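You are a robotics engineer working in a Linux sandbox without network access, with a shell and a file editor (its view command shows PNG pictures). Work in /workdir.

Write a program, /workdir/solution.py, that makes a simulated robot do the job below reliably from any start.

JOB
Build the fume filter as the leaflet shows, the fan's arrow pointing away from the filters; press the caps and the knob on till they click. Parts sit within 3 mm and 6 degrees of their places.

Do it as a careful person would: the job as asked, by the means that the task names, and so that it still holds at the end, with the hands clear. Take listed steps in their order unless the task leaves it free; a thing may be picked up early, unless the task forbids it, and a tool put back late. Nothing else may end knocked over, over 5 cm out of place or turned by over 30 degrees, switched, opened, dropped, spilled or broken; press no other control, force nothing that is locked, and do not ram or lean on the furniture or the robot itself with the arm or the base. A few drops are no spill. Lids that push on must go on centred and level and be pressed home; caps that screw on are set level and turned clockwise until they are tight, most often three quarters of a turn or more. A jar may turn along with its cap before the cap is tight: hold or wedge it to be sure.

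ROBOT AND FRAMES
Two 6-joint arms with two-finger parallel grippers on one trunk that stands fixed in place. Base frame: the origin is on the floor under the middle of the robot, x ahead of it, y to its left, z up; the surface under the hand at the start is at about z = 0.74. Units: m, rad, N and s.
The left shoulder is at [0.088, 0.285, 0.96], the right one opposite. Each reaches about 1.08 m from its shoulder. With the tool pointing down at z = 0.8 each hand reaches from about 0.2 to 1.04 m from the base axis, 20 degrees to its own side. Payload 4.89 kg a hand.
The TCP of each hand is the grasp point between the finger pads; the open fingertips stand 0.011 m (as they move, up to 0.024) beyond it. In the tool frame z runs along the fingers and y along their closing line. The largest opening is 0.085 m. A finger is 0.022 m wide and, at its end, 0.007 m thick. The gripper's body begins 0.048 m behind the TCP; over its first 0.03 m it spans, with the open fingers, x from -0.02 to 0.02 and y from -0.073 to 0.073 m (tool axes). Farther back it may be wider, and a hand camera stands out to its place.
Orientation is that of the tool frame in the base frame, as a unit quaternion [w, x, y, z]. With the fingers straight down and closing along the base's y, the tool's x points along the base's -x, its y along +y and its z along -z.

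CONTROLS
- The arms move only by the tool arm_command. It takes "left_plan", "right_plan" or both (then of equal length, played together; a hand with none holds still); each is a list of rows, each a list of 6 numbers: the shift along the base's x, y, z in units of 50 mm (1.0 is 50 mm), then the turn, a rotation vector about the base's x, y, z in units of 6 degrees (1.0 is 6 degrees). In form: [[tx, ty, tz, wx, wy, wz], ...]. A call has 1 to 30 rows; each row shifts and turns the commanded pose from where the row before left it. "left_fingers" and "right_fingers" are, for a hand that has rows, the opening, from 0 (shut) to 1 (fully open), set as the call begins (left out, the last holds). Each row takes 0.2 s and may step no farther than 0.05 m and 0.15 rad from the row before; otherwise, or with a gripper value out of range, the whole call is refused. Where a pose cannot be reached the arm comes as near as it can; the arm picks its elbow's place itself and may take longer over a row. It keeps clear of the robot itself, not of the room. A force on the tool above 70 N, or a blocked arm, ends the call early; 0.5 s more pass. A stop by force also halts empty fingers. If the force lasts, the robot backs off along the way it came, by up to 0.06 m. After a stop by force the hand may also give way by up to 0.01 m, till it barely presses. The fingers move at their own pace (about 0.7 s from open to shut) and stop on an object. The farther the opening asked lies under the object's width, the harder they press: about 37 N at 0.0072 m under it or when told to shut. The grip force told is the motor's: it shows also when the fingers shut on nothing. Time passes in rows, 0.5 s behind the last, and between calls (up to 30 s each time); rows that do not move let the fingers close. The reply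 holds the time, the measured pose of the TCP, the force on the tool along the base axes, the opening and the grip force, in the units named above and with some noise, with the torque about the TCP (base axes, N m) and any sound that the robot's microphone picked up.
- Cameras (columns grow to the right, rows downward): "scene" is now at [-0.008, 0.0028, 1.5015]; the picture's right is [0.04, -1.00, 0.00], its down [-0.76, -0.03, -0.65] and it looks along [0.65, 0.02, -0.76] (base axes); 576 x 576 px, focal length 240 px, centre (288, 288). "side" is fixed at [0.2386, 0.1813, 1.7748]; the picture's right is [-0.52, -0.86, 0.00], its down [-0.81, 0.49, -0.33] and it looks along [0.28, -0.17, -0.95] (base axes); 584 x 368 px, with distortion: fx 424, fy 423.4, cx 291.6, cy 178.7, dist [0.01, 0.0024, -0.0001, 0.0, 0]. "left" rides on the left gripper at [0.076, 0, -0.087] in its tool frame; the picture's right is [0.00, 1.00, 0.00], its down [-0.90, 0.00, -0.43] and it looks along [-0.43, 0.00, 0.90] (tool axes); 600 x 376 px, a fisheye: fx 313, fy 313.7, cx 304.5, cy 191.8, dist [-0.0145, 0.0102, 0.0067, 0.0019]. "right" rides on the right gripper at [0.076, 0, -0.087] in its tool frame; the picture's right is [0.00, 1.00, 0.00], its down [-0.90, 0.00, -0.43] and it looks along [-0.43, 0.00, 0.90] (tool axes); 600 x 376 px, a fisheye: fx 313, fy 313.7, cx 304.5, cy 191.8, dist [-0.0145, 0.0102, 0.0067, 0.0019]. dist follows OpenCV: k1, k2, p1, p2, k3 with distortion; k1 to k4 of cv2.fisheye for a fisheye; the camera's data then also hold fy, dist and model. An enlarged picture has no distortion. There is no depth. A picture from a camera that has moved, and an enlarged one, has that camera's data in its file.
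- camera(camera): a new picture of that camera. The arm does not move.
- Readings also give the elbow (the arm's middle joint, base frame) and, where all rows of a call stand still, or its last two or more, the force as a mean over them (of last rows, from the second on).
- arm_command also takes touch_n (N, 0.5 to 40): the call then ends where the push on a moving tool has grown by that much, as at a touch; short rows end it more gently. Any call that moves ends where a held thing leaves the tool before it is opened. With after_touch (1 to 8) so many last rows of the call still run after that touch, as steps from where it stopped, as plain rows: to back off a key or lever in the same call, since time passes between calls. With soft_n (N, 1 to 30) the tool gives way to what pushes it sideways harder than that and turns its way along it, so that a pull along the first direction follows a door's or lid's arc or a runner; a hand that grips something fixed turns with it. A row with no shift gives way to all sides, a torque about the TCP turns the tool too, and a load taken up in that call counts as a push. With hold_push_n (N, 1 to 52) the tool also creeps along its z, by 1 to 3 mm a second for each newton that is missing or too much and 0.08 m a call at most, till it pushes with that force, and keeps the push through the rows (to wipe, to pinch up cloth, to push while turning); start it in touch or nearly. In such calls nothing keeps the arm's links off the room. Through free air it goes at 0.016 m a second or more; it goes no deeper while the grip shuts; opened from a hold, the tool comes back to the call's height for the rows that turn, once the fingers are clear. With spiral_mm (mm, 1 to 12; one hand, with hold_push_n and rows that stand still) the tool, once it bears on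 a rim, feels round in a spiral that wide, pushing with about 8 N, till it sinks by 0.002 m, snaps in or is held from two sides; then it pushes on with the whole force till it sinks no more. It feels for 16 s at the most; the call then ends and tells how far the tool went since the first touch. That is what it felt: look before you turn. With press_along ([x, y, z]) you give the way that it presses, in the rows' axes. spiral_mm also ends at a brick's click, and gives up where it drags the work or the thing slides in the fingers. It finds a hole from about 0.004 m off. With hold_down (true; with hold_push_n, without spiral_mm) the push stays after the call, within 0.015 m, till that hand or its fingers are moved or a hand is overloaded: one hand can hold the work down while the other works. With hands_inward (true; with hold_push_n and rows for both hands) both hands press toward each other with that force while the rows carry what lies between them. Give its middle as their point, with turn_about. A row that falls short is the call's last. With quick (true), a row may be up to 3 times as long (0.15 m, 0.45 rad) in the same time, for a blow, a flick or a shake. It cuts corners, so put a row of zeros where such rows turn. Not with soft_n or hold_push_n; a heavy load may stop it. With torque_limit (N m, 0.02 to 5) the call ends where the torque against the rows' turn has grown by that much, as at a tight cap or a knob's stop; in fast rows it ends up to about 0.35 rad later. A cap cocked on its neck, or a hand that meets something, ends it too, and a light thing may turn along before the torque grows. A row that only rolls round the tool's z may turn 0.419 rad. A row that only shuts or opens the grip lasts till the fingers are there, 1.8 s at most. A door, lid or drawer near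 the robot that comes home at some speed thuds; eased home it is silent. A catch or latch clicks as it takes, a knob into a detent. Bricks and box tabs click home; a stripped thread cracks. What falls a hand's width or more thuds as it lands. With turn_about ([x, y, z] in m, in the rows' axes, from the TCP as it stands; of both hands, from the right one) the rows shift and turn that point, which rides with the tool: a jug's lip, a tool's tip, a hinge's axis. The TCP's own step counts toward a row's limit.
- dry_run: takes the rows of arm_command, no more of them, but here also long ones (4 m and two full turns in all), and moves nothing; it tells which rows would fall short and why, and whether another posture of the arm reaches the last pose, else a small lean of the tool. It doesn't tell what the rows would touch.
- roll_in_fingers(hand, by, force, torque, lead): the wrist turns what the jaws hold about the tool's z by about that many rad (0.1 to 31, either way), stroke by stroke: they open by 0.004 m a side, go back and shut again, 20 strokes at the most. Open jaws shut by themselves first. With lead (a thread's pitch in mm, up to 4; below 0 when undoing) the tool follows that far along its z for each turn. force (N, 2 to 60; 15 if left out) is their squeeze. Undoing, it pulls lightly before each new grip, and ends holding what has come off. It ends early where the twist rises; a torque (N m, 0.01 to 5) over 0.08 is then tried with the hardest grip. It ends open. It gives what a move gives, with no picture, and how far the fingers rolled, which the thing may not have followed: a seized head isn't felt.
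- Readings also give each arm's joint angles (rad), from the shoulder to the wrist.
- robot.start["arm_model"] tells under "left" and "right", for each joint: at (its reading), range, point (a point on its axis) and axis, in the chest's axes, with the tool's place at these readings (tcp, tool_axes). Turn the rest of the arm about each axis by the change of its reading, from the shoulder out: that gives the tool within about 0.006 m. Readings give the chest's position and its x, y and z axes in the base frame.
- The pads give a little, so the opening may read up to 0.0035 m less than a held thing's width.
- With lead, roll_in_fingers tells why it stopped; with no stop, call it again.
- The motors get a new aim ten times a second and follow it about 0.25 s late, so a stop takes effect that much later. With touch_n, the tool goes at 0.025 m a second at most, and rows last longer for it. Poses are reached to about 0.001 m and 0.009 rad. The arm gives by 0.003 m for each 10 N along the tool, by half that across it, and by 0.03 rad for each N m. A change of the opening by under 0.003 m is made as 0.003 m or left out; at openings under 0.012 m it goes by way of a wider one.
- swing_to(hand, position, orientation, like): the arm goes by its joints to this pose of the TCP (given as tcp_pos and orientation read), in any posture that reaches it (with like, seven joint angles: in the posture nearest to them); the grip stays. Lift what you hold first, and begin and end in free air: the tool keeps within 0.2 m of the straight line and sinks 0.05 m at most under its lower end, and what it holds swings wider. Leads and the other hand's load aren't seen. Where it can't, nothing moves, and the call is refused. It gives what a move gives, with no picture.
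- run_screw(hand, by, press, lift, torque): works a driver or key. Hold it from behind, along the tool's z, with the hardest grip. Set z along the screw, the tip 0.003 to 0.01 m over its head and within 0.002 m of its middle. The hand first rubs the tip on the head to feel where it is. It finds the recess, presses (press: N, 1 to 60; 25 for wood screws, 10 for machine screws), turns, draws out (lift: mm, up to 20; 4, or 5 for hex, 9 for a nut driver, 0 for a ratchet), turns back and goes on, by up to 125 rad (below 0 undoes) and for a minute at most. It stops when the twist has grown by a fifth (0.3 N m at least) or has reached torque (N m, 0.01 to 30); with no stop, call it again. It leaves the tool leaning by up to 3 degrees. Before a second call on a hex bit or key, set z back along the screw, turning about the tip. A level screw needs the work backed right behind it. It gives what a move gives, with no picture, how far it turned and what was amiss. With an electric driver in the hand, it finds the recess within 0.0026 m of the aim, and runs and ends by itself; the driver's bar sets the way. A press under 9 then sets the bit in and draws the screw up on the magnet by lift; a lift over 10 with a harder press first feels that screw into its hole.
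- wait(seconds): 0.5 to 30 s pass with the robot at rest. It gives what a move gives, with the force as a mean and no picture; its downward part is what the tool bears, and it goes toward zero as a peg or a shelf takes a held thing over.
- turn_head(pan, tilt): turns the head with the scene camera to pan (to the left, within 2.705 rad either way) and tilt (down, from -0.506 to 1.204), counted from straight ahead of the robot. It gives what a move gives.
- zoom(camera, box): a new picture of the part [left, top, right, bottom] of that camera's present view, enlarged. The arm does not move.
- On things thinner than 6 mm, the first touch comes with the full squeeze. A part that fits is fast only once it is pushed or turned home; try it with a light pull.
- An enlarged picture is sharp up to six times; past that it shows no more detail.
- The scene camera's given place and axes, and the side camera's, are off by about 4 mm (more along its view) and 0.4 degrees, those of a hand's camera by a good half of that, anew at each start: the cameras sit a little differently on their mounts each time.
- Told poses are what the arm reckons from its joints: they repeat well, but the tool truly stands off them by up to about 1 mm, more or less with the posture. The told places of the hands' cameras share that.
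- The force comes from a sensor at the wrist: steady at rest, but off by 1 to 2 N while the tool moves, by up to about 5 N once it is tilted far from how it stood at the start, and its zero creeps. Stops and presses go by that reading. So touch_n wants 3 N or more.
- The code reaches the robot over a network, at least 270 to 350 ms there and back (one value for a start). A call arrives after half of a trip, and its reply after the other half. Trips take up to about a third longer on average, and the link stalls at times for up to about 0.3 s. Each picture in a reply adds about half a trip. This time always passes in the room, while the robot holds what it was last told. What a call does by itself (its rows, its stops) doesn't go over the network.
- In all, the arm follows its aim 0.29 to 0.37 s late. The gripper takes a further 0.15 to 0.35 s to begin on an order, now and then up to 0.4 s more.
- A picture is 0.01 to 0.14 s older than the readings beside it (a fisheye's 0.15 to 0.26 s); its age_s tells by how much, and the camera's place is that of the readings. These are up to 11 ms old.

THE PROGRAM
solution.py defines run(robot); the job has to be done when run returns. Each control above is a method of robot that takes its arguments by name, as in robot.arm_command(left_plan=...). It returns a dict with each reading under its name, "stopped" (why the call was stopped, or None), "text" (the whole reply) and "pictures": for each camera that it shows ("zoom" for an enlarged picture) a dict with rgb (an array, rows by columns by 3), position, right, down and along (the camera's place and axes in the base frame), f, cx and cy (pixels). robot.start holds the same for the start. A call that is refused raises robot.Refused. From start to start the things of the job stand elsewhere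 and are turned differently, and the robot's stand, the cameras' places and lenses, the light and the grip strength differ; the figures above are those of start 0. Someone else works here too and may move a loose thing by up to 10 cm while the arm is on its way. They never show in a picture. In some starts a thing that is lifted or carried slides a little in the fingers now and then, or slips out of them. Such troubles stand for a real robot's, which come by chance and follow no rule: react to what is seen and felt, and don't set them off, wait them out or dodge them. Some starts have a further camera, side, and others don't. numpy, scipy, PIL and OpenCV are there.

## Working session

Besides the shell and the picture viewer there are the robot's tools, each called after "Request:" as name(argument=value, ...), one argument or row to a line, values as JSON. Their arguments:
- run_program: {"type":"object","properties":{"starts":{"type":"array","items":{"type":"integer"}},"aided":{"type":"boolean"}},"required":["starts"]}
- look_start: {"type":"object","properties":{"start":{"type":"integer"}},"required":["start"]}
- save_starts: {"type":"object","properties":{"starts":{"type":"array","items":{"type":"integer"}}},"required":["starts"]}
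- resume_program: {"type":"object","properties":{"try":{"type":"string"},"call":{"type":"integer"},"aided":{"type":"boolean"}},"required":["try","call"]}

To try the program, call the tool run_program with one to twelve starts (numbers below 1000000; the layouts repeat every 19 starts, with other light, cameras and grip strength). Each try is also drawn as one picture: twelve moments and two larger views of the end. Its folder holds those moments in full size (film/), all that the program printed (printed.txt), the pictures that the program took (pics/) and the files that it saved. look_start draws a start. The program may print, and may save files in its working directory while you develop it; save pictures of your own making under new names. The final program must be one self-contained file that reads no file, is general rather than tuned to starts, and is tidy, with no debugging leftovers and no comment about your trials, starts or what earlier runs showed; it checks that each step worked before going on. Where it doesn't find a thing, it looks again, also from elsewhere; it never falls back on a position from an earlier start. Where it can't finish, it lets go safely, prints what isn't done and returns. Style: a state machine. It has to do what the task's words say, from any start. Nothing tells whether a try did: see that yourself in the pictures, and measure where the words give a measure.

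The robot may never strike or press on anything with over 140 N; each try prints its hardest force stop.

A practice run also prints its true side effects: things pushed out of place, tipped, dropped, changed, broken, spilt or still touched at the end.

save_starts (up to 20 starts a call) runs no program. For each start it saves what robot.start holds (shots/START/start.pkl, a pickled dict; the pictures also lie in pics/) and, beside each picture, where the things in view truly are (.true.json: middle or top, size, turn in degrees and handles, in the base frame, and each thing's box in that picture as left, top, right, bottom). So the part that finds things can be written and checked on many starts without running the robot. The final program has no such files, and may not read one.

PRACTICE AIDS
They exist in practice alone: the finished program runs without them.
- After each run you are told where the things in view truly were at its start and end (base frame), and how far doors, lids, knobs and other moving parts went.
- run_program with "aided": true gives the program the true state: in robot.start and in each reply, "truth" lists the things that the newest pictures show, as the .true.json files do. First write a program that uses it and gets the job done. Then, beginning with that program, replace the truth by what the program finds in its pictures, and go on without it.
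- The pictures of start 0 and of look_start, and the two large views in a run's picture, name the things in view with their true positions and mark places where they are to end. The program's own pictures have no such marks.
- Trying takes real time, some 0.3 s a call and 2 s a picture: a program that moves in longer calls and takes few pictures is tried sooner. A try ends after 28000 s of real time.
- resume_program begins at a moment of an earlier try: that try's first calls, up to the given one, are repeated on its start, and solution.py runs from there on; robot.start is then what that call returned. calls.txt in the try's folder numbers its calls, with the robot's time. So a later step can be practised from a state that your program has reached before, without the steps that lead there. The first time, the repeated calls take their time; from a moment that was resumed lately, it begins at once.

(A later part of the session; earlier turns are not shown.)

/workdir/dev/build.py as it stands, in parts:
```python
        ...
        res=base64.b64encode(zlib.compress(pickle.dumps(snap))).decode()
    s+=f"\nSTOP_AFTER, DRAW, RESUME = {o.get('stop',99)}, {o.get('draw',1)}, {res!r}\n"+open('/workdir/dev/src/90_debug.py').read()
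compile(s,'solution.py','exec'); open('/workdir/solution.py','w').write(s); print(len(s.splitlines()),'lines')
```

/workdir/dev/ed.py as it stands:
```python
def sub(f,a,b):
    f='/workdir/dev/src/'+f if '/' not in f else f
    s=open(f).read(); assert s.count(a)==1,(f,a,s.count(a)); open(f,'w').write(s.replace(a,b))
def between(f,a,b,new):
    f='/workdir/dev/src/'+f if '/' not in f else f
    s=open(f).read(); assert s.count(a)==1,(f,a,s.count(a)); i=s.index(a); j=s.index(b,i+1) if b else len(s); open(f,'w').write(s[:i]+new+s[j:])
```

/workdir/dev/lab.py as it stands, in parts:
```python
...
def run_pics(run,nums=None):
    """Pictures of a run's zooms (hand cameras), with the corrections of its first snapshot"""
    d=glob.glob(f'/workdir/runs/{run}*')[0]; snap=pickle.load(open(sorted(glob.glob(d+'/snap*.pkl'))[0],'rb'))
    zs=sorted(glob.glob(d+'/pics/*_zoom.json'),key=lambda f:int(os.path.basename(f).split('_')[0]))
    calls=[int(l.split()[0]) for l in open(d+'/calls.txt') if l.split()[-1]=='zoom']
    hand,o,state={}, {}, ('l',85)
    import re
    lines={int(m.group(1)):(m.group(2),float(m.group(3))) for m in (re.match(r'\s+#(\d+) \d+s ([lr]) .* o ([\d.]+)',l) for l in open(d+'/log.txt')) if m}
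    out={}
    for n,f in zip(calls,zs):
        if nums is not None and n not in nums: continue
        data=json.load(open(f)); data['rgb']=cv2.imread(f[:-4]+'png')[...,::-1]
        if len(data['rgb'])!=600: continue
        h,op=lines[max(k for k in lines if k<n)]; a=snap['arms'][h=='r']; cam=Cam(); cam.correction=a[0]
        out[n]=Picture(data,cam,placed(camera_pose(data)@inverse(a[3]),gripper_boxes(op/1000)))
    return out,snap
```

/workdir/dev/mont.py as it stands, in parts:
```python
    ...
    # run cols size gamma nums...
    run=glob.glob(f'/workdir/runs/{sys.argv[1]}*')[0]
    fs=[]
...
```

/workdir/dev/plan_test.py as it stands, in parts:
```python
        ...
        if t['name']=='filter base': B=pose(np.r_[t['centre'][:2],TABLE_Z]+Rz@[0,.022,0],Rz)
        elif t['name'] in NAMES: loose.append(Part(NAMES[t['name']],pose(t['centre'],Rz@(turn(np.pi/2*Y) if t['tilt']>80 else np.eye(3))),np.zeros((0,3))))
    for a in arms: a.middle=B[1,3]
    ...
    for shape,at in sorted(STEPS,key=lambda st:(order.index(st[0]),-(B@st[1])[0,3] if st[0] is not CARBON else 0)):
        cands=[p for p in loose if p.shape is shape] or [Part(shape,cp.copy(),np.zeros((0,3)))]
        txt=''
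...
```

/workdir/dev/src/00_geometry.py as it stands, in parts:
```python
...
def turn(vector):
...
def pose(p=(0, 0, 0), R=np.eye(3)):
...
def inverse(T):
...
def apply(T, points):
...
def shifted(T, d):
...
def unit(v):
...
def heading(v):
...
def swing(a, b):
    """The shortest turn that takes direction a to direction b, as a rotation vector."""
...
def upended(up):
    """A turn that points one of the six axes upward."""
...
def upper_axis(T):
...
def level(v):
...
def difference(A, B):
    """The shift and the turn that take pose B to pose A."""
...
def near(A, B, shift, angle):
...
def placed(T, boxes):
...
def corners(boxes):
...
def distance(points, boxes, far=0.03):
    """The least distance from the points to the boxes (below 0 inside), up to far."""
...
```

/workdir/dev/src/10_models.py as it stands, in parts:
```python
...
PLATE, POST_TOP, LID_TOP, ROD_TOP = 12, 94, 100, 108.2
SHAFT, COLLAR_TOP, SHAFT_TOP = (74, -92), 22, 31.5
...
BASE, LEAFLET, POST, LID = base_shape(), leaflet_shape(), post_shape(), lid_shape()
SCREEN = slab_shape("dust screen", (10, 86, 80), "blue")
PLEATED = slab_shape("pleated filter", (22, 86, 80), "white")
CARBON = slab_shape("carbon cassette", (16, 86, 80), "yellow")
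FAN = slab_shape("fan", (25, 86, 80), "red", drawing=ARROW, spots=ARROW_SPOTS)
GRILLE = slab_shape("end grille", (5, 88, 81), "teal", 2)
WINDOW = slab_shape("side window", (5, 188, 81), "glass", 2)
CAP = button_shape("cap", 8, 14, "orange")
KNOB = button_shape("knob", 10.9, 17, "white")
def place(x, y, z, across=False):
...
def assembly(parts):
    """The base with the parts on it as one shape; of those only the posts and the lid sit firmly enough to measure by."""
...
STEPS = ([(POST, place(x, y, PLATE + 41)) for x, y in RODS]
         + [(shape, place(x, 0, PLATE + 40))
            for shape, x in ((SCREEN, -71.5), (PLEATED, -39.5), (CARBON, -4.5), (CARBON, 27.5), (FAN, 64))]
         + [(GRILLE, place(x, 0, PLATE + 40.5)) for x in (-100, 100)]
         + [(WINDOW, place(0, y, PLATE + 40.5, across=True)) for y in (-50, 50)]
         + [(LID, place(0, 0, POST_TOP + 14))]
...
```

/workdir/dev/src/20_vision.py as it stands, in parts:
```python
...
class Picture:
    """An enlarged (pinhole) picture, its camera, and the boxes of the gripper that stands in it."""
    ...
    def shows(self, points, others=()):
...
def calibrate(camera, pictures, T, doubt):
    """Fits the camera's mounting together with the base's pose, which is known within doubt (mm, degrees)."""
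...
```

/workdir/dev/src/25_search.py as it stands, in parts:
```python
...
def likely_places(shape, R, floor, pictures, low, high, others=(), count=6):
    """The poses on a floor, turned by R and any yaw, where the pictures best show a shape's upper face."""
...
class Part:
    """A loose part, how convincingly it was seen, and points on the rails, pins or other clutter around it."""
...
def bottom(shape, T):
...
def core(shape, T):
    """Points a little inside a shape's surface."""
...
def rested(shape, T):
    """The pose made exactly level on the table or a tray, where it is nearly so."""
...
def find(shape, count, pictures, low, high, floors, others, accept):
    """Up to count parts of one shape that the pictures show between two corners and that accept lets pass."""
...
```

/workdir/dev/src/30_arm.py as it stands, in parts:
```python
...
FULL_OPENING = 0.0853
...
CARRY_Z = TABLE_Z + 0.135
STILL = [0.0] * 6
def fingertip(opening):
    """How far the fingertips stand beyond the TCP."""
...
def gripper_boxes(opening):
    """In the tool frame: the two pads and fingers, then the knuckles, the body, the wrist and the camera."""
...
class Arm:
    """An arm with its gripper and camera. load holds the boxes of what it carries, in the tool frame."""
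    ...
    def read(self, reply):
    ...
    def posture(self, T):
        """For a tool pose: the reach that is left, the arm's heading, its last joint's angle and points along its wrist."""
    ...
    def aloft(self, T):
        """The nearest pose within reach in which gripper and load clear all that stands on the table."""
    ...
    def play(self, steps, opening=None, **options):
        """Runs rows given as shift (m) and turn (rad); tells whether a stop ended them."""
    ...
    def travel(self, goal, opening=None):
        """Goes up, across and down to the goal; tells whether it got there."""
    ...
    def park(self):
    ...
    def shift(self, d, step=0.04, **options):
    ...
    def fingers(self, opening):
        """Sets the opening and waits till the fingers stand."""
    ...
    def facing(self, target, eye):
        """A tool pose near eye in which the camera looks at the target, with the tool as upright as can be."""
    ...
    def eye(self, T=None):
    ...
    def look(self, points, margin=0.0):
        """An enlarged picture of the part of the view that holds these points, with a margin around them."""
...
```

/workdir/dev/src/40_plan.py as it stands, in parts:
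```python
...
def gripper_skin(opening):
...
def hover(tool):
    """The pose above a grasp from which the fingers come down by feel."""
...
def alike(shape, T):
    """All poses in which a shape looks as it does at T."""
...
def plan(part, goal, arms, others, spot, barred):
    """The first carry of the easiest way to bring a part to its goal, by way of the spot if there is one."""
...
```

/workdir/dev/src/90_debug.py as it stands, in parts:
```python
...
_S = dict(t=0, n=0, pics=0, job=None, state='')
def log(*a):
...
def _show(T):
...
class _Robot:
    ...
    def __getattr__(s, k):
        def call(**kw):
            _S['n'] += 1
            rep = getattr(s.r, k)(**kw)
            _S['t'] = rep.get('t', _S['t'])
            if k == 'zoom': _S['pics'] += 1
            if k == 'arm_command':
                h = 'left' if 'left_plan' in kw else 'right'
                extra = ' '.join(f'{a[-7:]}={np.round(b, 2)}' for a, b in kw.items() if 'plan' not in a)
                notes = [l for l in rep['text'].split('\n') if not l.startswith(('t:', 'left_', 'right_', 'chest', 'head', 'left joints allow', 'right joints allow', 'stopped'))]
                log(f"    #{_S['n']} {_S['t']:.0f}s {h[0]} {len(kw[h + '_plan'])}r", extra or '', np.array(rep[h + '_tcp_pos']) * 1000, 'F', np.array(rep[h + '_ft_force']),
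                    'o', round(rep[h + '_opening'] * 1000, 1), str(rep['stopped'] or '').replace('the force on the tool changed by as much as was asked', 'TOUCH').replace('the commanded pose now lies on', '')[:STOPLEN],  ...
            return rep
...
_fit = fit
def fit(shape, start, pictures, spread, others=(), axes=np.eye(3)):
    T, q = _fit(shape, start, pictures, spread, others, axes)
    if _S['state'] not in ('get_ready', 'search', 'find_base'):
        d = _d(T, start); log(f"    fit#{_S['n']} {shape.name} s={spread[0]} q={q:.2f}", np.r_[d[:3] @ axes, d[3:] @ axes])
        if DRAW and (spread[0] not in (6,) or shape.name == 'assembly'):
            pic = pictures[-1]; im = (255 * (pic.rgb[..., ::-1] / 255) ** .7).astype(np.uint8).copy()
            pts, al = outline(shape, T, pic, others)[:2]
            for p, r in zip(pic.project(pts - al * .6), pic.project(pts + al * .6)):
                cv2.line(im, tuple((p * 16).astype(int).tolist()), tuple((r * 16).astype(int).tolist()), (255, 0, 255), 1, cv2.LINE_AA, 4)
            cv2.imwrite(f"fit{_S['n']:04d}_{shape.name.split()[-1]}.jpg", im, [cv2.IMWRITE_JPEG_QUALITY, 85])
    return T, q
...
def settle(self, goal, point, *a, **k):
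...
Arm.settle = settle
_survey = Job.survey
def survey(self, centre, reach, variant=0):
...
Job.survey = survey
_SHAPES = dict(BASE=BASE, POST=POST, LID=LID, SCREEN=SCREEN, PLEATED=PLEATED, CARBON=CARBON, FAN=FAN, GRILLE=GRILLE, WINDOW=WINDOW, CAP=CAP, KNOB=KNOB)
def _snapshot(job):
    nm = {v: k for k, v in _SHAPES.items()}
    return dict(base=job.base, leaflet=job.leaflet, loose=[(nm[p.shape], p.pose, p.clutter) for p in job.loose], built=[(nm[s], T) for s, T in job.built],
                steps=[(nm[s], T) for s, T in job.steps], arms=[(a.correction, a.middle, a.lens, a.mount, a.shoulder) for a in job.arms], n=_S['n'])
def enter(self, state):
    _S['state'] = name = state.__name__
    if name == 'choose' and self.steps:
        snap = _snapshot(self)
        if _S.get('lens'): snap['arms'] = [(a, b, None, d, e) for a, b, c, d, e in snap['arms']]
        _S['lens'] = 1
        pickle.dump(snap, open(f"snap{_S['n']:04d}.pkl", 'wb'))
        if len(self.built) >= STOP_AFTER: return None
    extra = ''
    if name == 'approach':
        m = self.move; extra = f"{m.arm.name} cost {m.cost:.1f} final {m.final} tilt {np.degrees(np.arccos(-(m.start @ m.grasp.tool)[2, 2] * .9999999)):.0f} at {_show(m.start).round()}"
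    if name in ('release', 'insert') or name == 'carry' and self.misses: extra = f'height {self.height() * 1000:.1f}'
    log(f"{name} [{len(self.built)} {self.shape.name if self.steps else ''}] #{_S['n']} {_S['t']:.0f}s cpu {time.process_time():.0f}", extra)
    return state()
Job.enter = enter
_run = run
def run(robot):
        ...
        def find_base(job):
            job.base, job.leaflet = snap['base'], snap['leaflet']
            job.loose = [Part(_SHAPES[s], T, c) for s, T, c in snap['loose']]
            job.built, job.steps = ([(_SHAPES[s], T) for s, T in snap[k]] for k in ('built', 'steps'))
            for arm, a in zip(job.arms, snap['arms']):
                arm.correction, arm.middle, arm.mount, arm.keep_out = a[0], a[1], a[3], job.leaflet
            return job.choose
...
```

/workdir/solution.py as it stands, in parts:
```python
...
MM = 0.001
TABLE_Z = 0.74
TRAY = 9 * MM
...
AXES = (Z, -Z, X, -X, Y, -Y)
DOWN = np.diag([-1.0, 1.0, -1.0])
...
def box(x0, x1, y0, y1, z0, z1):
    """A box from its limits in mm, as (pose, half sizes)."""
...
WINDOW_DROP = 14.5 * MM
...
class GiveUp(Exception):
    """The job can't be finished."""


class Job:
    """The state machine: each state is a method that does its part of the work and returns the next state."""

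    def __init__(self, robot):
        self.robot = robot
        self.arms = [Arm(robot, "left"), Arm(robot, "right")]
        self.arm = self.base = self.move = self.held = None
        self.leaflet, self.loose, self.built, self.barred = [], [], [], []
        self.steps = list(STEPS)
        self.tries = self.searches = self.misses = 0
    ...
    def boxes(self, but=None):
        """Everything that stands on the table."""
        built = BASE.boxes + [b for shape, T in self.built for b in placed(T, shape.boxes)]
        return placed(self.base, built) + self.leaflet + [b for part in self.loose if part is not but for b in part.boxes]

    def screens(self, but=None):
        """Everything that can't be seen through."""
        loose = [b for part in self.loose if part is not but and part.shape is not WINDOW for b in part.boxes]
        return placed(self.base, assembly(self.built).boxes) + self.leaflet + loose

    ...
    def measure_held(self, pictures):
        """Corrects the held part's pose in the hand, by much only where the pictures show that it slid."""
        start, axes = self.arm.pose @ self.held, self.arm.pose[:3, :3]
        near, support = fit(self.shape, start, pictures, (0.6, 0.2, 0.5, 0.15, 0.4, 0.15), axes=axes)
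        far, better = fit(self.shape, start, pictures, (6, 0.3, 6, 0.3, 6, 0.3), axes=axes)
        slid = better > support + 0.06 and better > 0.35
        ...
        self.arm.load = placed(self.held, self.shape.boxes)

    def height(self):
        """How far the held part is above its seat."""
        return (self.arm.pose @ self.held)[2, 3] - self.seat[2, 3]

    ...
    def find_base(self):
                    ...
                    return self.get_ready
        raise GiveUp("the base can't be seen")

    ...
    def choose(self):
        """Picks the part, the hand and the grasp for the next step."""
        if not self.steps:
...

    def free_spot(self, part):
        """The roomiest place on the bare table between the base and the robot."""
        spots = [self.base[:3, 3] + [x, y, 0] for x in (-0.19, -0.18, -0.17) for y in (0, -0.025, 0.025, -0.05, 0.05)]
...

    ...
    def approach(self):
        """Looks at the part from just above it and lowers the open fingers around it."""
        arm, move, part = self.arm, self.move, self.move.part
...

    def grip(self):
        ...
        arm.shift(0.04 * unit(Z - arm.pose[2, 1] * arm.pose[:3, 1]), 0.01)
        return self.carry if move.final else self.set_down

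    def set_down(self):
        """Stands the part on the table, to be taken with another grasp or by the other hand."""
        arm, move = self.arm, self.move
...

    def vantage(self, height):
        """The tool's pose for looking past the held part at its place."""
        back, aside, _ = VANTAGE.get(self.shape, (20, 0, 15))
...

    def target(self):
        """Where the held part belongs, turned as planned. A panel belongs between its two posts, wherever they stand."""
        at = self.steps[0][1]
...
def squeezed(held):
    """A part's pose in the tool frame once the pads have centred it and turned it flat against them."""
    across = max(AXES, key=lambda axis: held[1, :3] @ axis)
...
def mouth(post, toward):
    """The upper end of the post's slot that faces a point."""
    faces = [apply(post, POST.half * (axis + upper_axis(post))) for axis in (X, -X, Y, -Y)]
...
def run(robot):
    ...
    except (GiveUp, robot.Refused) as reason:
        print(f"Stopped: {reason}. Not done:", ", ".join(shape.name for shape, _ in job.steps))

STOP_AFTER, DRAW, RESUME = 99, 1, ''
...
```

```bash
cd /workdir && cat > dev/src/50_task.py <<'EOF'
# ---------------------------------------------------------------- the job

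# How far (mm) a part sinks from its first contact to its seat.
ENTRY = {POST: ROD_TOP - PLATE, SCREEN: 8, PLEATED: 8, CARBON: 8, FAN: 8, GRILLE: POST_TOP - PLATE, WINDOW: POST_TOP - PLATE,
         LID: ROD_TOP - POST_TOP, CAP: ROD_TOP - LID_TOP, KNOB: SHAFT_TOP - COLLAR_TOP}
# Where a held part leaves its place in view (mm): away from the camera, to the side, and above its first contact.
VANTAGE = {WINDOW: (0, 40, 20), LID: (0, 110, 25), CAP: (0, 0, 30), KNOB: (0, 0, 30)}
SEARCH_ORDER = (FAN, CARBON, SCREEN, LID, GRILLE, POST, PLEATED, WINDOW, CAP, KNOB)
SEATED = 2.5 * MM
MOST_VISITS = 16


class Head:
    correction = np.eye(4)


class GiveUp(Exception):
    """The job can't be finished."""


class Job:
    """The state machine: each state is a method that does its part of the work and returns the next state."""

    def __init__(self, robot):
        self.robot = robot
        self.arms = [Arm(robot, "left"), Arm(robot, "right")]
        self.arm, self.base, self.move, self.held, self.last_seen = self.arms[0], None, None, None, None
        self.leaflet, self.loose, self.built, self.barred, self.phantoms = [], [], [], [], []
        self.steps, self.visits = list(STEPS), Counter()
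        self.ready, self.doubt, self.sweeps, self.misses = False, 6, 0, 0

    def run(self):
        state = self.find_base
        while state:
            try:
                state = self.enter(state)
            except Slipped:
                state = self.recover
            except (GiveUp, self.robot.Refused) as reason:
                print(f"Stopped: {reason}.")
                state = None if state == self.finish else self.finish
        print("Not done: " + ", ".join(shape.name for shape, _ in self.steps) if self.steps else "The fume filter is built.")

    def enter(self, state):
        self.visits[state] += 1
        if self.visits[state] > MOST_VISITS * (1 + (state == self.choose)):
            raise GiveUp(f"no headway with the {self.shape.name}")
        return state()

    # ---- what is known about the table

    @property
    def shape(self):
        return self.steps[0][0]

    @property
    def seat(self):
        return self.base @ self.steps[0][1]

    def boxes(self, but=None):
        """Everything that stands on the table."""
        built = BASE.boxes + [b for shape, T in self.built for b in placed(T, shape.boxes)]
        return placed(self.base, built) + self.leaflet + [b for part in self.loose if part is not but for b in part.boxes]

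    def screens(self, but=None):
        """Everything that can't be seen through."""
        loose = [b for part in self.loose if part is not but and part.shape is not WINDOW for b in part.boxes]
        return placed(self.base, assembly(self.built).boxes) + self.leaflet + loose

    def plausible(self, shape, T, gap):
        """Whether a part can be there: not inside something else, and not where a closer look has shown none."""
        solids = [(B, half) for B, half in self.boxes() if half.min() > 2 * MM]
        return distance(core(shape, T), solids) > gap and not any(s is shape and near(T, K, 0.012, np.pi) for s, K in self.phantoms)

    def areas(self):
        return [self.base[:3, 3] + d for d in ([-0.02, 0.31, 0], [-0.02, -0.31, 0], [-0.05, 0, 0])]

    def free_spot(self, part):
        """The roomiest place on the bare table between the base and the robot."""
        spots = [self.base[:3, 3] + [x, y, 0] for x in (-0.19, -0.18, -0.17) for y in (0, -0.025, 0.025, -0.05, 0.05)]
        return max(spots, key=lambda spot: distance(spot[None] + 0.01 * Z, self.boxes(part), 0.07))

    def target(self):
        """Where the held part belongs, turned as planned. A panel belongs between its two posts, wherever they stand."""
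        at = self.steps[0][1]
        if self.shape in (GRILLE, WINDOW):
            posts = sorted((T for shape, T in self.built if shape is POST), key=lambda T: abs((T[:3, 3] - at[:3, 3]) @ at[:3, 0]))
            a, b = (mouth(T, at[:3, 3]) for T in posts[:2])
            line = level(a - b) * np.sign((a - b) @ at[:3, 1])
            at = pose(np.r_[(a + b)[:2] / 2, at[2, 3]], turn(swing(at[:3, 1], line)) @ at[:3, :3])
        return min(alike(self.shape, self.base @ at), key=lambda T: np.linalg.norm(difference(T, self.move.goal)[3:]))

    def height(self):
        """How far the held part is above its seat."""
        return (self.arm.pose @ self.held)[2, 3] - self.seat[2, 3]

    # ---- looking

    def use(self, arm):
        for other in self.arms:
            if other is not arm:
                other.park()
        self.arm = arm

    def views(self, centre, reach, variant=0):
        """Pictures of an area from three sides."""
        self.use(self.arms[int(centre[1] < self.base[1, 3])])
        target, pictures = np.r_[centre[:2], TABLE_Z + 0.04], []
        for d in ([-0.16, -0.17 * self.arm.side, 0.4], [0, 0, 0.42], [-0.16, 0.17 * self.arm.side, 0.4]):
            d = turn(0.7 * variant * Z) @ d * (0.55 + 1.8 * reach)
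            self.arm.travel(self.arm.facing(target, target + d), FULL_OPENING)
            pictures.append(self.arm.look(target + reach * np.array([X, -X, Y, -Y])))
        return pictures

    def take_stock(self, pictures, centre, reach, floors=(TRAY, 0)):
        """Forgets the loose parts that are no longer where they were, and looks around a point for those that are missing."""
        for part in list(self.loose):
            others = self.screens(part)
            if sum(picture.shows(corners(part.boxes), others).mean() for picture in pictures) > 1.2:
                T, merit = sight(part.shape, part.pose, pictures, (2, 2, 1, 1, 1, 2), others)
                if merit < 0.7 * SEEN:
                    self.loose.remove(part)
        low, high = centre[:2] - reach, np.minimum(centre[:2] + reach, self.base[:2, 3] + [0.28, 1])
        for shape in SEARCH_ORDER:
            missing = sum(step[0] is shape for step in self.steps) - sum(part.shape is shape for part in self.loose)
            if missing > 0:
                self.loose += find(shape, missing, pictures, low, high, TABLE_Z + np.array(floors), self.screens(), self.plausible)

    def measure_base(self, pictures, spread, others=()):
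        T, support = fit(assembly(self.built), self.base, pictures, (spread, spread, 0.7, 0.05, 0.05, spread / 2.5), others)
        if support > 0.45:
            self.base = pose(T[:3, 3], turn(heading(T[:3, 0]) * Z))
        return support > 0.45

    def side_view(self):
        """A picture of the window's place from the other hand, whose camera is put right by the base in it."""
        other, middle = self.arms[self.arm is self.arms[0]], self.seat[:3, 3] + 0.05 * Z
        ways = [np.array([-np.cos(a), other.side * np.sin(a), 0]) for a in np.radians([50, 35, 65, 90])]
        way = max(ways, key=lambda way: min(abs(way @ self.seat[:3, 0]), 0.6))
        view = other.facing(middle, middle + 0.33 * way + 0.21 * Z)
        if not near(other.pose, view, 0.02, 0.1):
            other.travel(view, FULL_OPENING)
        picture = other.look(corners(placed(self.base, [box(-115, 115, -65, 65, 0, 200)])))
        picture.blockers += placed(self.arm.pose, gripper_boxes(self.arm.opening))
        T, support = fit(assembly(self.built), self.base, [picture], (2, 2, 2, 0.05, 0.05, 0.2))
        if support > 0.45:
            picture.told = self.base @ inverse(T) @ picture.told
        return picture

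    def look_at_load(self):
        return self.arm.look(apply(self.arm.pose, corners(self.arm.load)), 0.012)

    def measure_held(self, pictures, may_have_slid=True):
        """Corrects the held part's pose in the hand, by much only where the pictures show that it slid."""
        start, axes, others = self.arm.pose @ self.held, self.arm.pose[:3, :3], self.screens()
        T, support = fit(self.shape, start, pictures, (0.6, 0.35, 0.5, 0.35, 0.4, 0.2), others, axes)
        for drop in (0, 7 * MM, 14 * MM) if may_have_slid else ():
            slid, better = fit(self.shape, shifted(start, -drop * Z), pictures, (4, 0.35, 4, 0.35, 4, 0.3), others, axes)
            if better > max(support + 0.06, 0.45):
                T, support = slid, better
        self.held = inverse(self.arm.pose) @ T
        self.arm.load = placed(self.held, self.shape.boxes)

    def look_past(self, spread, close):
        """Measures the held part and the base in the same view. A window, seen edge on, needs the other hand's view too."""
        arm, shape = self.arm, self.shape
        opening = corners([(shifted(self.seat, (ENTRY[shape] * MM - shape.half[2]) * Z), shape.half * [1, 1, 0])])
        pictures = [self.look_at_load(), arm.look(opening, 0.06)]
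        found = self.measure_base(pictures, spread, placed(arm.pose, arm.load))
        if shape is not WINDOW:
            self.measure_held(pictures[:1])
        elif close and found:
            self.measure_held([pictures[0], self.side_view()])
        return found

    def vantage(self, height):
        """The tool's pose for looking past the held part at its place."""
        back, aside, _ = VANTAGE.get(self.shape, (20, 0, 0))
        tool = self.target() @ inverse(self.held)
        across = tool[:3, 1] * np.sign(tool[:3, 1] @ (self.arm.shoulder - tool[:3, 3]))
        return shifted(tool, height * Z + (aside * level(across) - back * level(tool[:3, 0])) * MM)

    # ---- states

    def find_base(self):
        """Looks from the head for the base, with whatever stands on it, and for the leaflet behind it."""
        for arm in self.arms:
            if arm.load:
                arm.travel(arm.aloft(pose(self.areas()[arm.side < 0], arm.pose[:3, :3])))
            else:
                arm.park()
        for pan, tilt in ((0, 0.8), (0.25, 0.8), (-0.25, 0.8), (0, 1.0)):
            self.robot.turn_head(pan=pan, tilt=tilt)
            pictures = [Picture(self.robot.zoom(camera="scene", box=[168, 158, 408, 398])["pictures"]["zoom"], Head, [])]
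            starts = [K @ inverse(at) for shape, at in [(BASE, np.eye(4))] + self.built if shape in (BASE, LID)
                      for _, T in likely_places(shape, np.eye(3), TABLE_Z + bottom(shape, at), pictures, (0.4, -0.4), (1.1, 0.4), count=4)
                      for K in alike(shape, T)]
            fits = [fit(assembly(self.built), T, pictures, (5, 5, 0.1, 0.1, 0.1, 3)) for T in starts]
            T, support = max(fits, key=lambda found: found[1], default=(None, 0))
            if support > 0.5:
                self.base, self.doubt, middle = T, 12, T[:2, 3]
                for _, L in likely_places(LEAFLET, np.eye(3), TABLE_Z, pictures, middle + [0.08, -0.18], middle + [0.3, 0.18], count=1):
                    self.leaflet = self.leaflet or placed(L, LEAFLET.boxes)
                return self.carry if self.arm.load else self.choose if self.ready else self.get_ready
        raise GiveUp("the base can't be seen")

    def get_ready(self):
        """Calibrates each hand's camera on the base and surveys the table."""
        survey = []
        for arm in self.arms:
            arm.middle, arm.keep_out = self.base[1, 3], self.leaflet
        for arm, area in zip(self.arms, self.areas()):
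            self.use(arm)
            over, pictures = np.r_[self.base[:2, 3], TABLE_Z + 0.24], []
            back = level(arm.shoulder - over)
            while arm.posture(pose(over, DOWN))[0] < 0.03:
                over = over + 0.01 * back
            aside = 0.1 * np.cross(Z, back)
            for yaw, d in ((-1.7, 0), (0, aside + 0.04 * back), (0, -aside + 0.04 * back), (0, 0), (1.7, 0)):
                arm.travel(pose(over + d, turn((heading(-back) + yaw) * Z) @ DOWN), FULL_OPENING)
                pictures.append(arm.look(apply(self.base, corners([box(-120, 120, -114, 70, 0, 30)]))))
            self.base, good = calibrate(arm, pictures, self.base, (20, 20, 0.01, 0.01, 0.01, 5))
            if good < 4:
                return self.find_base
            survey += self.views(area, 0.25)
        self.take_stock(survey, self.base[:3, 3], np.array([0.3, 0.62]))
        order = [shape for shape, _ in STEPS]
        self.steps.sort(key=lambda step: (order.index(step[0]), -(self.base @ step[1])[0, 3] * (step[0] is not CARBON)))
        self.ready, self.doubt = True, 6
        return self.choose

    def choose(self):
        """Picks the part, the hand and the grasp for the next step."""
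        if not self.steps:
            return self.finish
        parts = [part for part in self.loose if part.shape is self.shape]
        if not parts:
            return self.search
        moves = [plan(part, self.seat, self.arms, self.boxes(part), None, self.barred) for part in parts]
        self.move = min(moves, key=lambda move: move.cost + 3 * (move.part.merit < SURE))
        if self.move.cost > 4.5:
            part = self.move.part
            self.move = plan(part, self.seat, self.arms, self.boxes(part), self.free_spot(part), self.barred)
        if np.isinf(self.move.cost):
            return self.doubt_part()
        self.use(self.move.arm)
        return self.approach

    def doubt_part(self):
        part = self.move.part
        self.loose.remove(part)
        self.phantoms.append((part.shape, part.pose))
        self.last_seen = part.pose[:3, 3]
        return self.search

    def search(self):
        """Looks for the next part: first where it was last, then all over the table, each time from other sides."""
        if self.last_seen is not None:
            centre, reach, variant, self.last_seen = self.last_seen, 0.16, 0, None
        else:
            centre = self.areas()[(self.sweeps + (self.shape in (POST, WINDOW, LID))) % 3]
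            reach, variant = 0.25, (1, -1, 0)[self.sweeps // 3 % 3]
            self.sweeps += 1
            if self.sweeps % 3 == 0:
                self.phantoms = []
        floors = [TRAY, 0]
        if np.linalg.norm(centre[:2] - self.base[:2, 3]) < 0.2:
            floors += [20 * MM] + [T[2, 3] + (shape.half[2] if shape is CARBON else -8 * MM) for shape, T in self.built[6::7]]
        self.take_stock(self.views(centre, reach, variant), centre, 1.2 * reach, floors)
        return self.choose

    def approach(self):
        """Looks at the part from just above it and lowers the open fingers around it."""
        arm, move, part = self.arm, self.move, self.move.part
        tool = move.start @ move.grasp.tool
        arm.travel(arm.aloft(shifted(tool, max(CARRY_Z - tool[2, 3] + 0.03, 0.06) / tool[2, 2] * tool[:3, 2])), FULL_OPENING)
        pictures = [arm.look(corners(part.boxes), 0.02)]
        T, part.merit = sight(part.shape, move.start, pictures, (4, 4, 1, 1, 1, 4), self.screens(part))
        if part.merit < SEEN + 0.05:
            self.barred.append(tool)
            return self.doubt_part()
        part.pose = move.start = rested(part.shape, T)
        tool = part.pose @ move.grasp.tool
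        above = hover(tool)
        up = unit(difference(above, tool)[:3])
        arrived = arm.travel(above, move.grasp.opening)
        if arrived:
            arm.settle(above, np.zeros(3), 0.005, 0.6 * MM, 0.012)
            if arm.shift((tool[2, 3] - arm.pose[2, 3]) / up[2] * up, 0.004, touch_n=5):
                arm.shift(1.5 * MM * up)
        if not arrived or arm.pose[2, 3] - tool[2, 3] > min(part.shape.half[2] / 2, 0.009):
            self.barred.append(tool)
            arm.shift(0.04 * up)
            return self.choose
        return self.grip

    def grip(self):
        """Closes the fingers, checks the width of what they hold and lifts it."""
        arm, move = self.arm, self.move
        arm.fingers(0)
        self.loose.remove(move.part)
        self.last_seen, self.misses = move.part.pose[:3, 3], 0
        up = unit(Z - arm.pose[2, 1] * arm.pose[:3, 1])
        if not -4 * MM < arm.opening - move.grasp.width < 2.5 * MM:
            self.barred.append(arm.pose)
            arm.fingers(max(move.grasp.opening, arm.opening + 6 * MM))
            arm.shift(0.04 * up)
            return self.search
        self.held = squeezed(inverse(arm.pose) @ move.start)
        arm.load = placed(self.held, self.shape.boxes)
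        arm.shift(0.04 * up, 0.01)
        return self.carry if move.final else self.set_down

    def set_down(self):
        """Stands the part on the table, to be taken with another grasp or by the other hand."""
        arm, move = self.arm, self.move
        arm.travel(arm.aloft(move.goal @ inverse(self.held)))
        self.measure_held([self.look_at_load()], self.shape is not WINDOW)
        above = shifted(move.goal, 0.025 * Z) @ inverse(self.held)
        arm.travel(above)
        arm.settle(above, self.held[:3, 3], 0.005, 0.5 * MM, 0.012)
        arm.shift(-0.034 * Z, 0.002, touch_n=4)
        move.part.pose, move.part.clutter = landed(self.shape, arm.pose @ self.held), np.zeros((0, 3))
        self.loose.append(move.part)
        arm.load = []
        arm.fingers(move.grasp.opening)
        arm.shift(0.04 * Z, 0.02)
        return self.choose

    def put_back(self):
        """Returns the held part to where it was taken from, for a new try with another grasp."""
        self.barred.append(self.move.start @ self.move.grasp.tool)
        self.move.goal = self.move.start
        return self.set_down

    def carry(self):
        """Brings the part high over its place and makes sure that the base is still there."""
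        self.arm.travel(self.arm.aloft(self.vantage(0)))
        if not self.look_past(self.doubt, close=False):
            return self.find_base
        self.doubt = 6
        return self.align

    def align(self):
        """Measures once more from close by and sets the part exactly over its place."""
        arm, entry = self.arm, ENTRY[self.shape] * MM
        view = self.vantage(entry + VANTAGE.get(self.shape, (0, 0, 20))[2] * MM)
        arm.move(shifted(view, max(arm.pose[2, 3] - view[2, 3], 0) * Z), view, view)
        if not self.look_past(1.5, close=True):
            return self.carry
        aside = turn(2.4 * self.misses * Z) @ X * 0.7 * MM * (self.misses > 1)
        goal = shifted(self.target(), (entry + 0.012) * Z + aside) @ inverse(self.held)
        arm.move(shifted(goal, (view[2, 3] - goal[2, 3]) * Z), goal, goal)
        foot = apply(self.held, -self.shape.half[2] * upper_axis(arm.pose @ self.held))
        arm.settle(goal, foot, 0.085 if ENTRY[self.shape] == 8 else 0.008)
        return self.insert if near(arm.pose, goal, 4 * MM, 0.04) else self.put_back

    def insert(self):
        """Lowers the part into its place by feel; a cap or the knob is then pressed till it clicks."""
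        arm, entry, end = self.arm, ENTRY[self.shape] * MM, WINDOW_DROP if self.shape is WINDOW else -2.5 * MM
        stages = [(entry - 4 * MM, 1.5 * MM), (max(end + 4 * MM, 12 * MM), 5 * MM)] * (entry > 0.02) + [(end, 1.5 * MM)]
        arm.clicked = False
        for height, step in stages:
            if arm.shift((height - self.height()) * Z, step, touch_n=6):
                break
        if self.shape in (CAP, KNOB):
            arm.play([STILL] * 10, hold_push_n=35, press_along=[0, 0, -1])
        if not arm.clicked and self.height() > max(end, 0) + SEATED and self.shape is not WINDOW:
            self.measure_held([self.look_at_load()])
        if arm.clicked or self.height() < max(end, 0) + SEATED:
            return self.release
        self.misses += 1
        arm.shift((entry + 0.015 - self.height()) * Z, 0.01)
        return self.carry if self.misses < 6 else self.put_back

    def release(self):
        self.arm.load = []
        self.arm.fingers(self.move.grasp.release)
        self.arm.shift(0.03 * Z, 0.01)
        return self.check

    def check(self):
        """Looks whether the part sits in its place, stands too high or isn't there."""
        arm, shape, seat = self.arm, self.shape, self.target()
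        arm.travel(arm.aloft(shifted(seat @ self.move.grasp.tool, (0.05 + WINDOW_DROP * (shape is WINDOW)) * Z)))
        arm.fingers(FULL_OPENING)
        pictures = [arm.look(corners(placed(seat, shape.boxes)), 0.03)]
        self.measure_base(pictures, 2, placed(seat, shape.boxes))
        seat, pictures = self.target(), pictures + [self.side_view() for _ in range(shape is WINDOW)]
        T, support = fit(shape, seat, pictures, (0.6, 0.6, 0.3, 0.4, 0.4, 3 if shape is POST else 0.6), self.screens())
        for rise in np.arange(0.005, min(ENTRY[shape] * MM + 0.003, 0.04), 0.01):
            high, better = fit(shape, shifted(seat, rise * Z), pictures, (1, 1, 4, 1, 1, 3), self.screens())
            if better > support + 0.06:
                T, support = high, better
        if support < (0.7 if shape.folds and shape is not POST else 0.55):
            self.last_seen = seat[:3, 3]
            return self.search
        if near(T, seat, SEATED, np.radians(4)) and (arm.clicked or shape.folds or self.visits[self.press]):
            self.built.append((shape, inverse(self.base) @ T))
            self.steps.pop(0)
            self.visits, self.sweeps, self.barred, self.last_seen = Counter(), 0, [], None
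            return self.choose
        self.move.part.pose, self.move.part.clutter = T, np.zeros((0, 3))
        if self.visits[self.press] < 2:
            return self.press
        self.loose.append(self.move.part)
        return self.choose

    def press(self):
        """Pushes a part that stands too high down with the shut fingers."""
        arm, shape = self.arm, self.shape
        top = self.move.part.pose[:3, 3] + shape.half[2] * Z
        tool = pose(top, (self.target() @ self.move.grasp.tool)[:3, :3])
        tool = shifted(tool, (0.012 - apply(tool, gripper_skin(0)[0])[:, 2].min() + top[2]) * Z - fingertip(0) * tool[:3, 2] * [1, 1, 0])
        arm.travel(tool, 0)
        arm.shift((self.seat[2, 3] + shape.half[2] - top[2] - 0.014) * Z, 0.002, touch_n=8)
        arm.play([STILL] * 10, hold_push_n=12 if shape.folds else 45, press_along=[0, 0, -1])
        arm.shift(0.03 * Z, 0.01)
        return self.check

    def recover(self):
        """The part has slipped out: it has either dropped into its place or has to be found again."""
        fallen = self.arm.pose @ self.held
        self.last_seen, self.arm.clicked = fallen[:3, 3], False
        self.arm.shift(0.03 * Z, 0.01)
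        return self.check if self.move.final and np.linalg.norm(difference(fallen, self.seat)[:2]) < 5 * MM else self.search

    def finish(self):
        """Puts down what is still held and takes the hands away."""
        if self.arm.load:
            self.move.goal = self.move.start
            self.set_down()
        for arm in self.arms:
            arm.park()


def squeezed(held):
    """A part's pose in the tool frame once the pads have centred it and turned it flat against them."""
    across = max(AXES, key=lambda axis: held[1, :3] @ axis)
    return pose(held[:3, 3] * [1, 0, 1], turn(swing(held[:3, :3] @ across, Y)) @ held[:3, :3])


def landed(shape, T):
    """Where a part comes to rest that is let go just above the table or a tray."""
    height = bottom(shape, T) - TABLE_Z
    return rested(shape, shifted(T, (TRAY * (height > TRAY - 1.5 * MM) - height) * Z))


def mouth(post, toward):
    """The upper end of the post's slot that faces a point."""
    faces = [apply(post, POST.half * (axis + upper_axis(post))) for axis in (X, -X, Y, -Y)]
    return min(faces, key=lambda face: np.linalg.norm(face - toward))


def run(robot):
    Job(robot).run()
EOF
cat > /tmp/e2.py <<'EOF'
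import sys; sys.path.insert(0,'/workdir/dev')
from ed import *
f='90_debug.py'
sub(f,"'right joints allow', 'stopped'))]","'right joints allow', 'stopped', 'hardest press', 'stops so far'))]\n                hp = [l for l in rep['text'].split('\\n') if l.startswith('hardest press')]\n                if hp and hp != _S.get('hp'): _S['hp'] = hp; notes += hp")
between(f,"_survey = Job.survey","_SHAPES = ","""_stock = Job.take_stock
def take_stock(self, pictures, centre, reach, *a):
    before = list(self.loose); _stock(self, pictures, centre, reach, *a)
    log('   stock', (centre * 1000).round(), 'new:', ' | '.join(f'{p.shape.name} {p.merit:.2f} {_show(p.pose).round().astype(int).tolist()}' for p in self.loose if p not in before),
        'gone:', [p.shape.name for p in before if p not in self.loose])
Job.take_stock = take_stock
_sight = sight
def sight(shape, start, pictures, spread, others):
    T, m = _sight(shape, start, pictures, spread, others)
    if _S['state'] == 'approach': log(f'    merit={m:.2f}')
    return T, m
""")
sub(f,"loose=[(nm[p.shape], p.pose, p.clutter) for p in job.loose]","loose=[(nm[p.shape], p.pose, p.merit, p.clutter) for p in job.loose]")
sub(f,"[Part(_SHAPES[s], T, c) for s, T, c in snap['loose']]","[Part(_SHAPES[s], T, m, c) for s, T, m, c in snap['loose']]; job.ready = True")
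sub(f,"def enter(self, state):","_enter = Job.enter\ndef enter(self, state):")
sub(f,"    return state()\n","    return _enter(self, state)\n")
sub(f,"if name in ('release', 'insert') or name == 'carry' and self.misses: extra = f'height {self.height() * 1000:.1f}'","if name in ('release', 'insert', 'recover') or name == 'carry' and self.misses: extra = f'height {self.height() * 1000:.1f}'\n    if name == 'recover': extra += f' at {_show(self.arm.pose @ self.held).round()}'")
sub(f,"if DRAW and (spread[0] not in (6,) or shape.name == 'assembly'):","if DRAW and (spread[:2] not in ((4, 0.35), (1, 1)) or q > 0.8):")
sub(f,"""f"fit{_S['n']:04d}_{shape.name.split()[-1]}.jpg\"""","""f"fit{_S['n']:04d}_{shape.name.split()[-1]}{spread[0]}.jpg\"""")
EOF
python3 /tmp/e2.py
cat > dev/sum.py <<'EOF'
"""sum.py RUN [v]: one line per step (v), or only what was unusual"""
import sys,glob,re
V=len(sys.argv)>2
for d in sorted(glob.glob(f'/workdir/runs/{sys.argv[1]}*')):
    out=[];cur=None;state='';odd=set();tot=''
    try: lines=open(d+'/log.txt').read().split('\n')
    except: continue
    steps={}
    for l in lines:
        m=re.match(r'(\w+) \[(\d+) ?(.*?)\] #(\d+) (\d+)s cpu (\d+) ?(.*)',l)
        if m:
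            st,k,name,n,t,cpu,ex=m.groups(); tot=f'{k} built #{n} {t}s cpu{cpu}'
            if k!=cur: cur=k; out=steps[k]=[f"{k} {name.split()[-1] if name else ''} #{n}:"]; first=True
            if st=='approach':
                e=ex.split(); out.append(f"{e[0][0]}{e[6]}"+('' if e[4]=='True' else '>'))
                if not first: odd.add(k)
                first=False
            elif st in('choose','grip','align','check','insert','get_ready','set_down','finish') or st=='find_base' and n=='0': pass
            elif st=='carry':
                if ex: out.append('MISS'+ex[6:]); odd.add(k)
            elif st=='release': out.append('h'+ex[7:])
            else: out.append(st.upper()+'#'+n+(re.sub(r'\s+',' ',ex) if st=='recover' else '')); odd.add(k)
            state=st
        elif l.startswith('    merit='):
            out.append('a'+l[11:])
            if float(l[10:])<.62: odd.add(cur)
        elif l.startswith('    fit#') and 'assembly' not in l:
            q=float(re.search(r'q=([\d.]+)',l).group(1)); v=[float(x) for x in l[l.index('[')+1:l.index(']')].replace('-',' -').split()]
            if state=='check' and 's=0.6' in l:
                out.append(f'c{q:.2f}'.replace('0.','.')+(str([round(x,1) for x in v]).replace(' ','') if V else '')); base=q
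                if q<.66: odd.add(cur)
            elif state=='check' and q>base+.06: out.append(f'HIGH{q:.2f}'); odd.add(cur)
            elif 's=0.6' in l: base=q; drop=0
            elif 's=4' in l and state!='approach':
                if q>max(base+.06,.45):
                    if max(abs(v[0]),abs(v[2]+drop))>2 or abs(v[4])>1.5: out.append(f'slid({base:.2f}>{q:.2f} x{v[0]:.0f} z{v[2]+drop:.0f} r{v[4]:.0f})'); odd.add(cur)
                    base=q
                drop+=7
        elif 'heard' in l:
            s=l[l.index('heard'):][7:20].strip(); out.append(s)
            if s!='snap': odd.add(cur)
        elif l.startswith('Traceback'): out.append('CRASH'); odd.add(cur)
        if 'hardest press' in l: out.append('BUMP'+l.split()[0]+' '+l.split('far:')[-1]); odd.add(cur)
    print(d.split('/')[-1],tot)
    for k,o in steps.items():
        if V or k in odd: print('  ',' '.join(o))
EOF
cat > /tmp/e3.py <<'EOF'
import sys; sys.path.insert(0,'/workdir/dev')
from ed import *
f='/workdir/dev/plan_test.py'
s=open(f).read().replace("np.zeros((0,3))))","1,np.zeros((0,3))))").replace("cp.copy(),np.zeros((0,3)))]","cp.copy()@pose(R=upended({'u':-Z,'s':X}[os.environ['O']]) if 'O' in os.environ else np.eye(3)),1,np.zeros((0,3)))]")
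open(f,'w').write(s)
EOF
python3 /tmp/e3.py; python3 dev/build.py; time dev/py dev/plan_test.py 0 6; O=u dev/py dev/plan_test.py 9 | cut -c150-;  O=s dev/py dev/plan_test.py 9 | cut -c150-
```

```text
1650 lines
0 57 pos:r pos:r pos:r pos:r scr:l fil:l45(17)>l45(7) cas:l cas:l fan:l gri:l gri:l win:r win:r lid:r cap:l cap:l cap:l cap:l kno:l10
6 29 pos:r10 pos:r pos:r pos:r scr:l10 fil:l20 cas:l20 cas:l20 fan:r10(4) gri:l10 gri:r win:r10 win:r lid:r cap:l20 cap:l>r cap:l cap:l20 kno:l10
l45(8)>l kno:l45(16)>l45(8)>r10
>l kno:l(11)>r45(8)>r10
real	1m27.323s
user	1m25.793s
sys	0m0.363s
```

Request:
run_program(
  starts=[42,47,41],
)

```text
start 42: the program ran to its end; ended at 695 s after 234 calls; force stops 0; side effects: none; picture: runs/013_start42/film.png
truly, at the start (base frame, m): filter base middle [0.697, 0.026, 0.794], turned -86.0 degrees; slotted post middle [0.634, -0.188, 0.79], turned -100.0 degrees; slotted post middle [0.633, -0.248, 0.79], turned -93.0 degrees; slotted post middle [0.632, -0.308, 0.79], turned -86.0 degrees; slotted post middle [0.63, -0.368, 0.79], turned -79.0 degrees; side window middle [0.69, -0.279, 0.789], turned -1.0 degrees; end grille middle [0.56, 0.225, 0.789], turned -90.0 degrees; side window middle [0.74, -0.28, 0.789], turned -1.0 degrees; end grille middle [0.695, 0.42, 0.789], turned -90.0 degrees; dust screen middle [0.56, 0.285, 0.789], turned -90.0 degrees; pleated filter middle [0.667, 0.384, 0.789], turned 86.0 degrees; carbon cassette middle [0.56, 0.425, 0.789], turned -90.0 degrees; carbon cassette middle [0.695, 0.255, 0.789], turned -90.0 degrees; filter fan middle [0.56, 0.355, 0.789], turned 90.0 degrees; filter lid middle [0.522, -0.276, 0.763], turned -91.0 degrees; rod cap middle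 [0.658, 0.346, 0.756], turned 94.0 degrees
truly, at the end (base frame, m): filter base middle [0.697, 0.026, 0.794], turned -86.0 degrees; slotted post middle [0.662, 0.036, 0.766], turned -2.0 degrees; slotted post middle [0.762, 0.131, 0.793], turned -86.0 degrees; slotted post middle [0.776, -0.069, 0.793], turned -86.0 degrees; slotted post middle [0.676, -0.075, 0.793], turned -86.0 degrees; side window middle [0.69, -0.279, 0.789], turned -1.0 degrees; end grille middle [0.56, 0.225, 0.789], turned -90.0 degrees; side window middle [0.74, -0.28, 0.789], turned -1.0 degrees; end grille middle [0.695, 0.42, 0.789], turned -90.0 degrees; dust screen middle [0.56, 0.285, 0.789], turned -90.0 degrees; pleated filter middle [0.667, 0.384, 0.789], turned 86.0 degrees; carbon cassette middle [0.56, 0.425, 0.789], turned -90.0 degrees; carbon cassette middle [0.695, 0.255, 0.789], turned -90.0 degrees; filter fan middle [0.56, 0.355, 0.789], turned 90.0 degrees; filter lid middle [0.522, -0.276, 0.763], turned -91.0 degrees; rod cap middle [0.658, 0.346, 0.756], turned 94.0 degrees
Stopped: no headway with the post.
Not done: post, dust screen, pleated filter, carbon cassette, carbon cassette, fan, end grille, end grille, side window, side window, lid, cap, cap, cap, cap, knob
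end t=695 calls=234 pics=84 cpu=165

start 47: the program ran to its end; ended at 1866 s after 729 calls; force stops 0; side effects: none; picture: runs/013_start47/film.png
truly, at the start (base frame, m): filter base middle [0.632, -0.07, 0.794], turned -90.0 degrees; slotted post middle [0.64, -0.271, 0.79], turned -103.0 degrees; slotted post middle [0.636, -0.331, 0.79], turned -96.0 degrees; slotted post middle [0.633, -0.391, 0.79], turned -89.0 degrees; slotted post middle [0.629, -0.45, 0.79], turned -82.0 degrees; side window middle [0.692, -0.364, 0.789], turned -4.0 degrees; end grille middle [0.565, 0.138, 0.789], turned -91.0 degrees; side window middle [0.742, -0.367, 0.789], turned -4.0 degrees; end grille middle [0.705, 0.329, 0.789], turned -91.0 degrees; dust screen middle [0.567, 0.198, 0.789], turned -91.0 degrees; pleated filter middle [0.703, 0.249, 0.789], turned -91.0 degrees; carbon cassette middle [0.57, 0.338, 0.789], turned -91.0 degrees; carbon cassette middle [0.701, 0.164, 0.789], turned -91.0 degrees; filter fan middle [0.569, 0.268, 0.789], turned 89.0 degrees; filter lid middle [0.525, -0.354, 0.763], turned -94.0 degrees; rod cap middle [0.48, 0.345, 0.756], turned -91.0 degrees
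truly, at the end (base frame, m): filter base middle [0.632, -0.07, 0.794], turned -90.0 degrees; slotted post middle [0.604, -0.17, 0.793], turned -90.0 degrees; slotted post middle [0.705, -0.169, 0.793], turned -90.0 degrees; slotted post middle [0.704, 0.03, 0.793], turned -90.0 degrees; slotted post middle [0.604, 0.03, 0.793], turned -92.0 degrees; side window middle [0.705, -0.07, 0.792], turned -180.0 degrees; end grille middle [0.654, 0.03, 0.792], turned -89.0 degrees; side window middle [0.604, -0.069, 0.792], turned 180.0 degrees; end grille middle [0.655, -0.17, 0.792], turned -89.0 degrees; dust screen middle [0.654, 0.002, 0.792], turned -90.0 degrees; pleated filter middle [0.654, -0.03, 0.792], turned -90.0 degrees; carbon cassette middle [0.655, -0.065, 0.792], turned -90.0 degrees; carbon cassette middle [0.655, -0.097, 0.792], turned -90.0 degrees; filter fan middle [0.655, -0.134, 0.792], turned -90.0 degrees; filter lid middle [0.655, -0.069, 0.848], turned 90.0 degrees; rod cap middle [0.605, -0.17, 0.847], turned -106.0 degrees
Stopped: no headway with the knob.
Not done: knob
end t=1866 calls=729 pics=158 cpu=197

start 41: the program ran to its end; ended at 1427 s after 606 calls; force stops 0; side effects: none; picture: runs/013_start41/film.png
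truly, at the start (base frame, m): filter base middle [0.806, 0.039, 0.794], turned -82.0 degrees; slotted post middle [0.786, -0.168, 0.79], turned -95.0 degrees; slotted post middle [0.79, -0.228, 0.79], turned -88.0 degrees; slotted post middle [0.794, -0.288, 0.79], turned -81.0 degrees; slotted post middle [0.798, -0.348, 0.79], turned -74.0 degrees; side window middle [0.85, -0.254, 0.789], turned 4.0 degrees; end grille middle [0.71, 0.225, 0.789], turned -90.0 degrees; side window middle [0.9, -0.251, 0.789], turned 4.0 degrees; end grille middle [0.845, 0.42, 0.789], turned -90.0 degrees; dust screen middle [0.71, 0.285, 0.789], turned -90.0 degrees; pleated filter middle [0.845, 0.34, 0.789], turned -90.0 degrees; carbon cassette middle [0.71, 0.425, 0.789], turned -90.0 degrees; carbon cassette middle [0.845, 0.255, 0.789], turned -90.0 degrees; filter fan middle [0.71, 0.355, 0.789], turned 90.0 degrees; filter lid middle [0.682, -0.265, 0.763], turned -86.0 degrees; rod cap middle [0.767, 0.316, 0.756], turned -25.0 degrees
truly, at the end (base frame, m): filter base middle [0.806, 0.039, 0.794], turned -83.0 degrees; slotted post middle [0.865, 0.148, 0.793], turned -83.0 degrees; slotted post middle [0.891, -0.051, 0.793], turned -83.0 degrees; slotted post middle [0.791, -0.064, 0.793], turned -83.0 degrees; slotted post middle [0.766, 0.135, 0.793], turned -83.0 degrees; side window middle [0.878, 0.048, 0.792], turned -173.0 degrees; end grille middle [0.841, -0.057, 0.792], turned -82.0 degrees; side window middle [0.778, 0.035, 0.792], turned 8.0 degrees; end grille middle [0.816, 0.141, 0.792], turned -82.0 degrees; dust screen middle [0.818, 0.113, 0.792], turned -82.0 degrees; pleated filter middle [0.823, 0.081, 0.792], turned -83.0 degrees;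 carbon cassette middle [0.832, 0.015, 0.792], turned -82.0 degrees; carbon cassette middle [0.827, 0.046, 0.792], turned -82.0 degrees; filter fan middle [0.837, -0.021, 0.792], turned -83.0 degrees; filter lid middle [0.828, 0.042, 0.848], turned 97.0 degrees; rod cap middle [0.864, 0.148, 0.847], turned -31.0 degrees
The fume filter is built.
end t=1426 calls=606 pics=148 cpu=105
```

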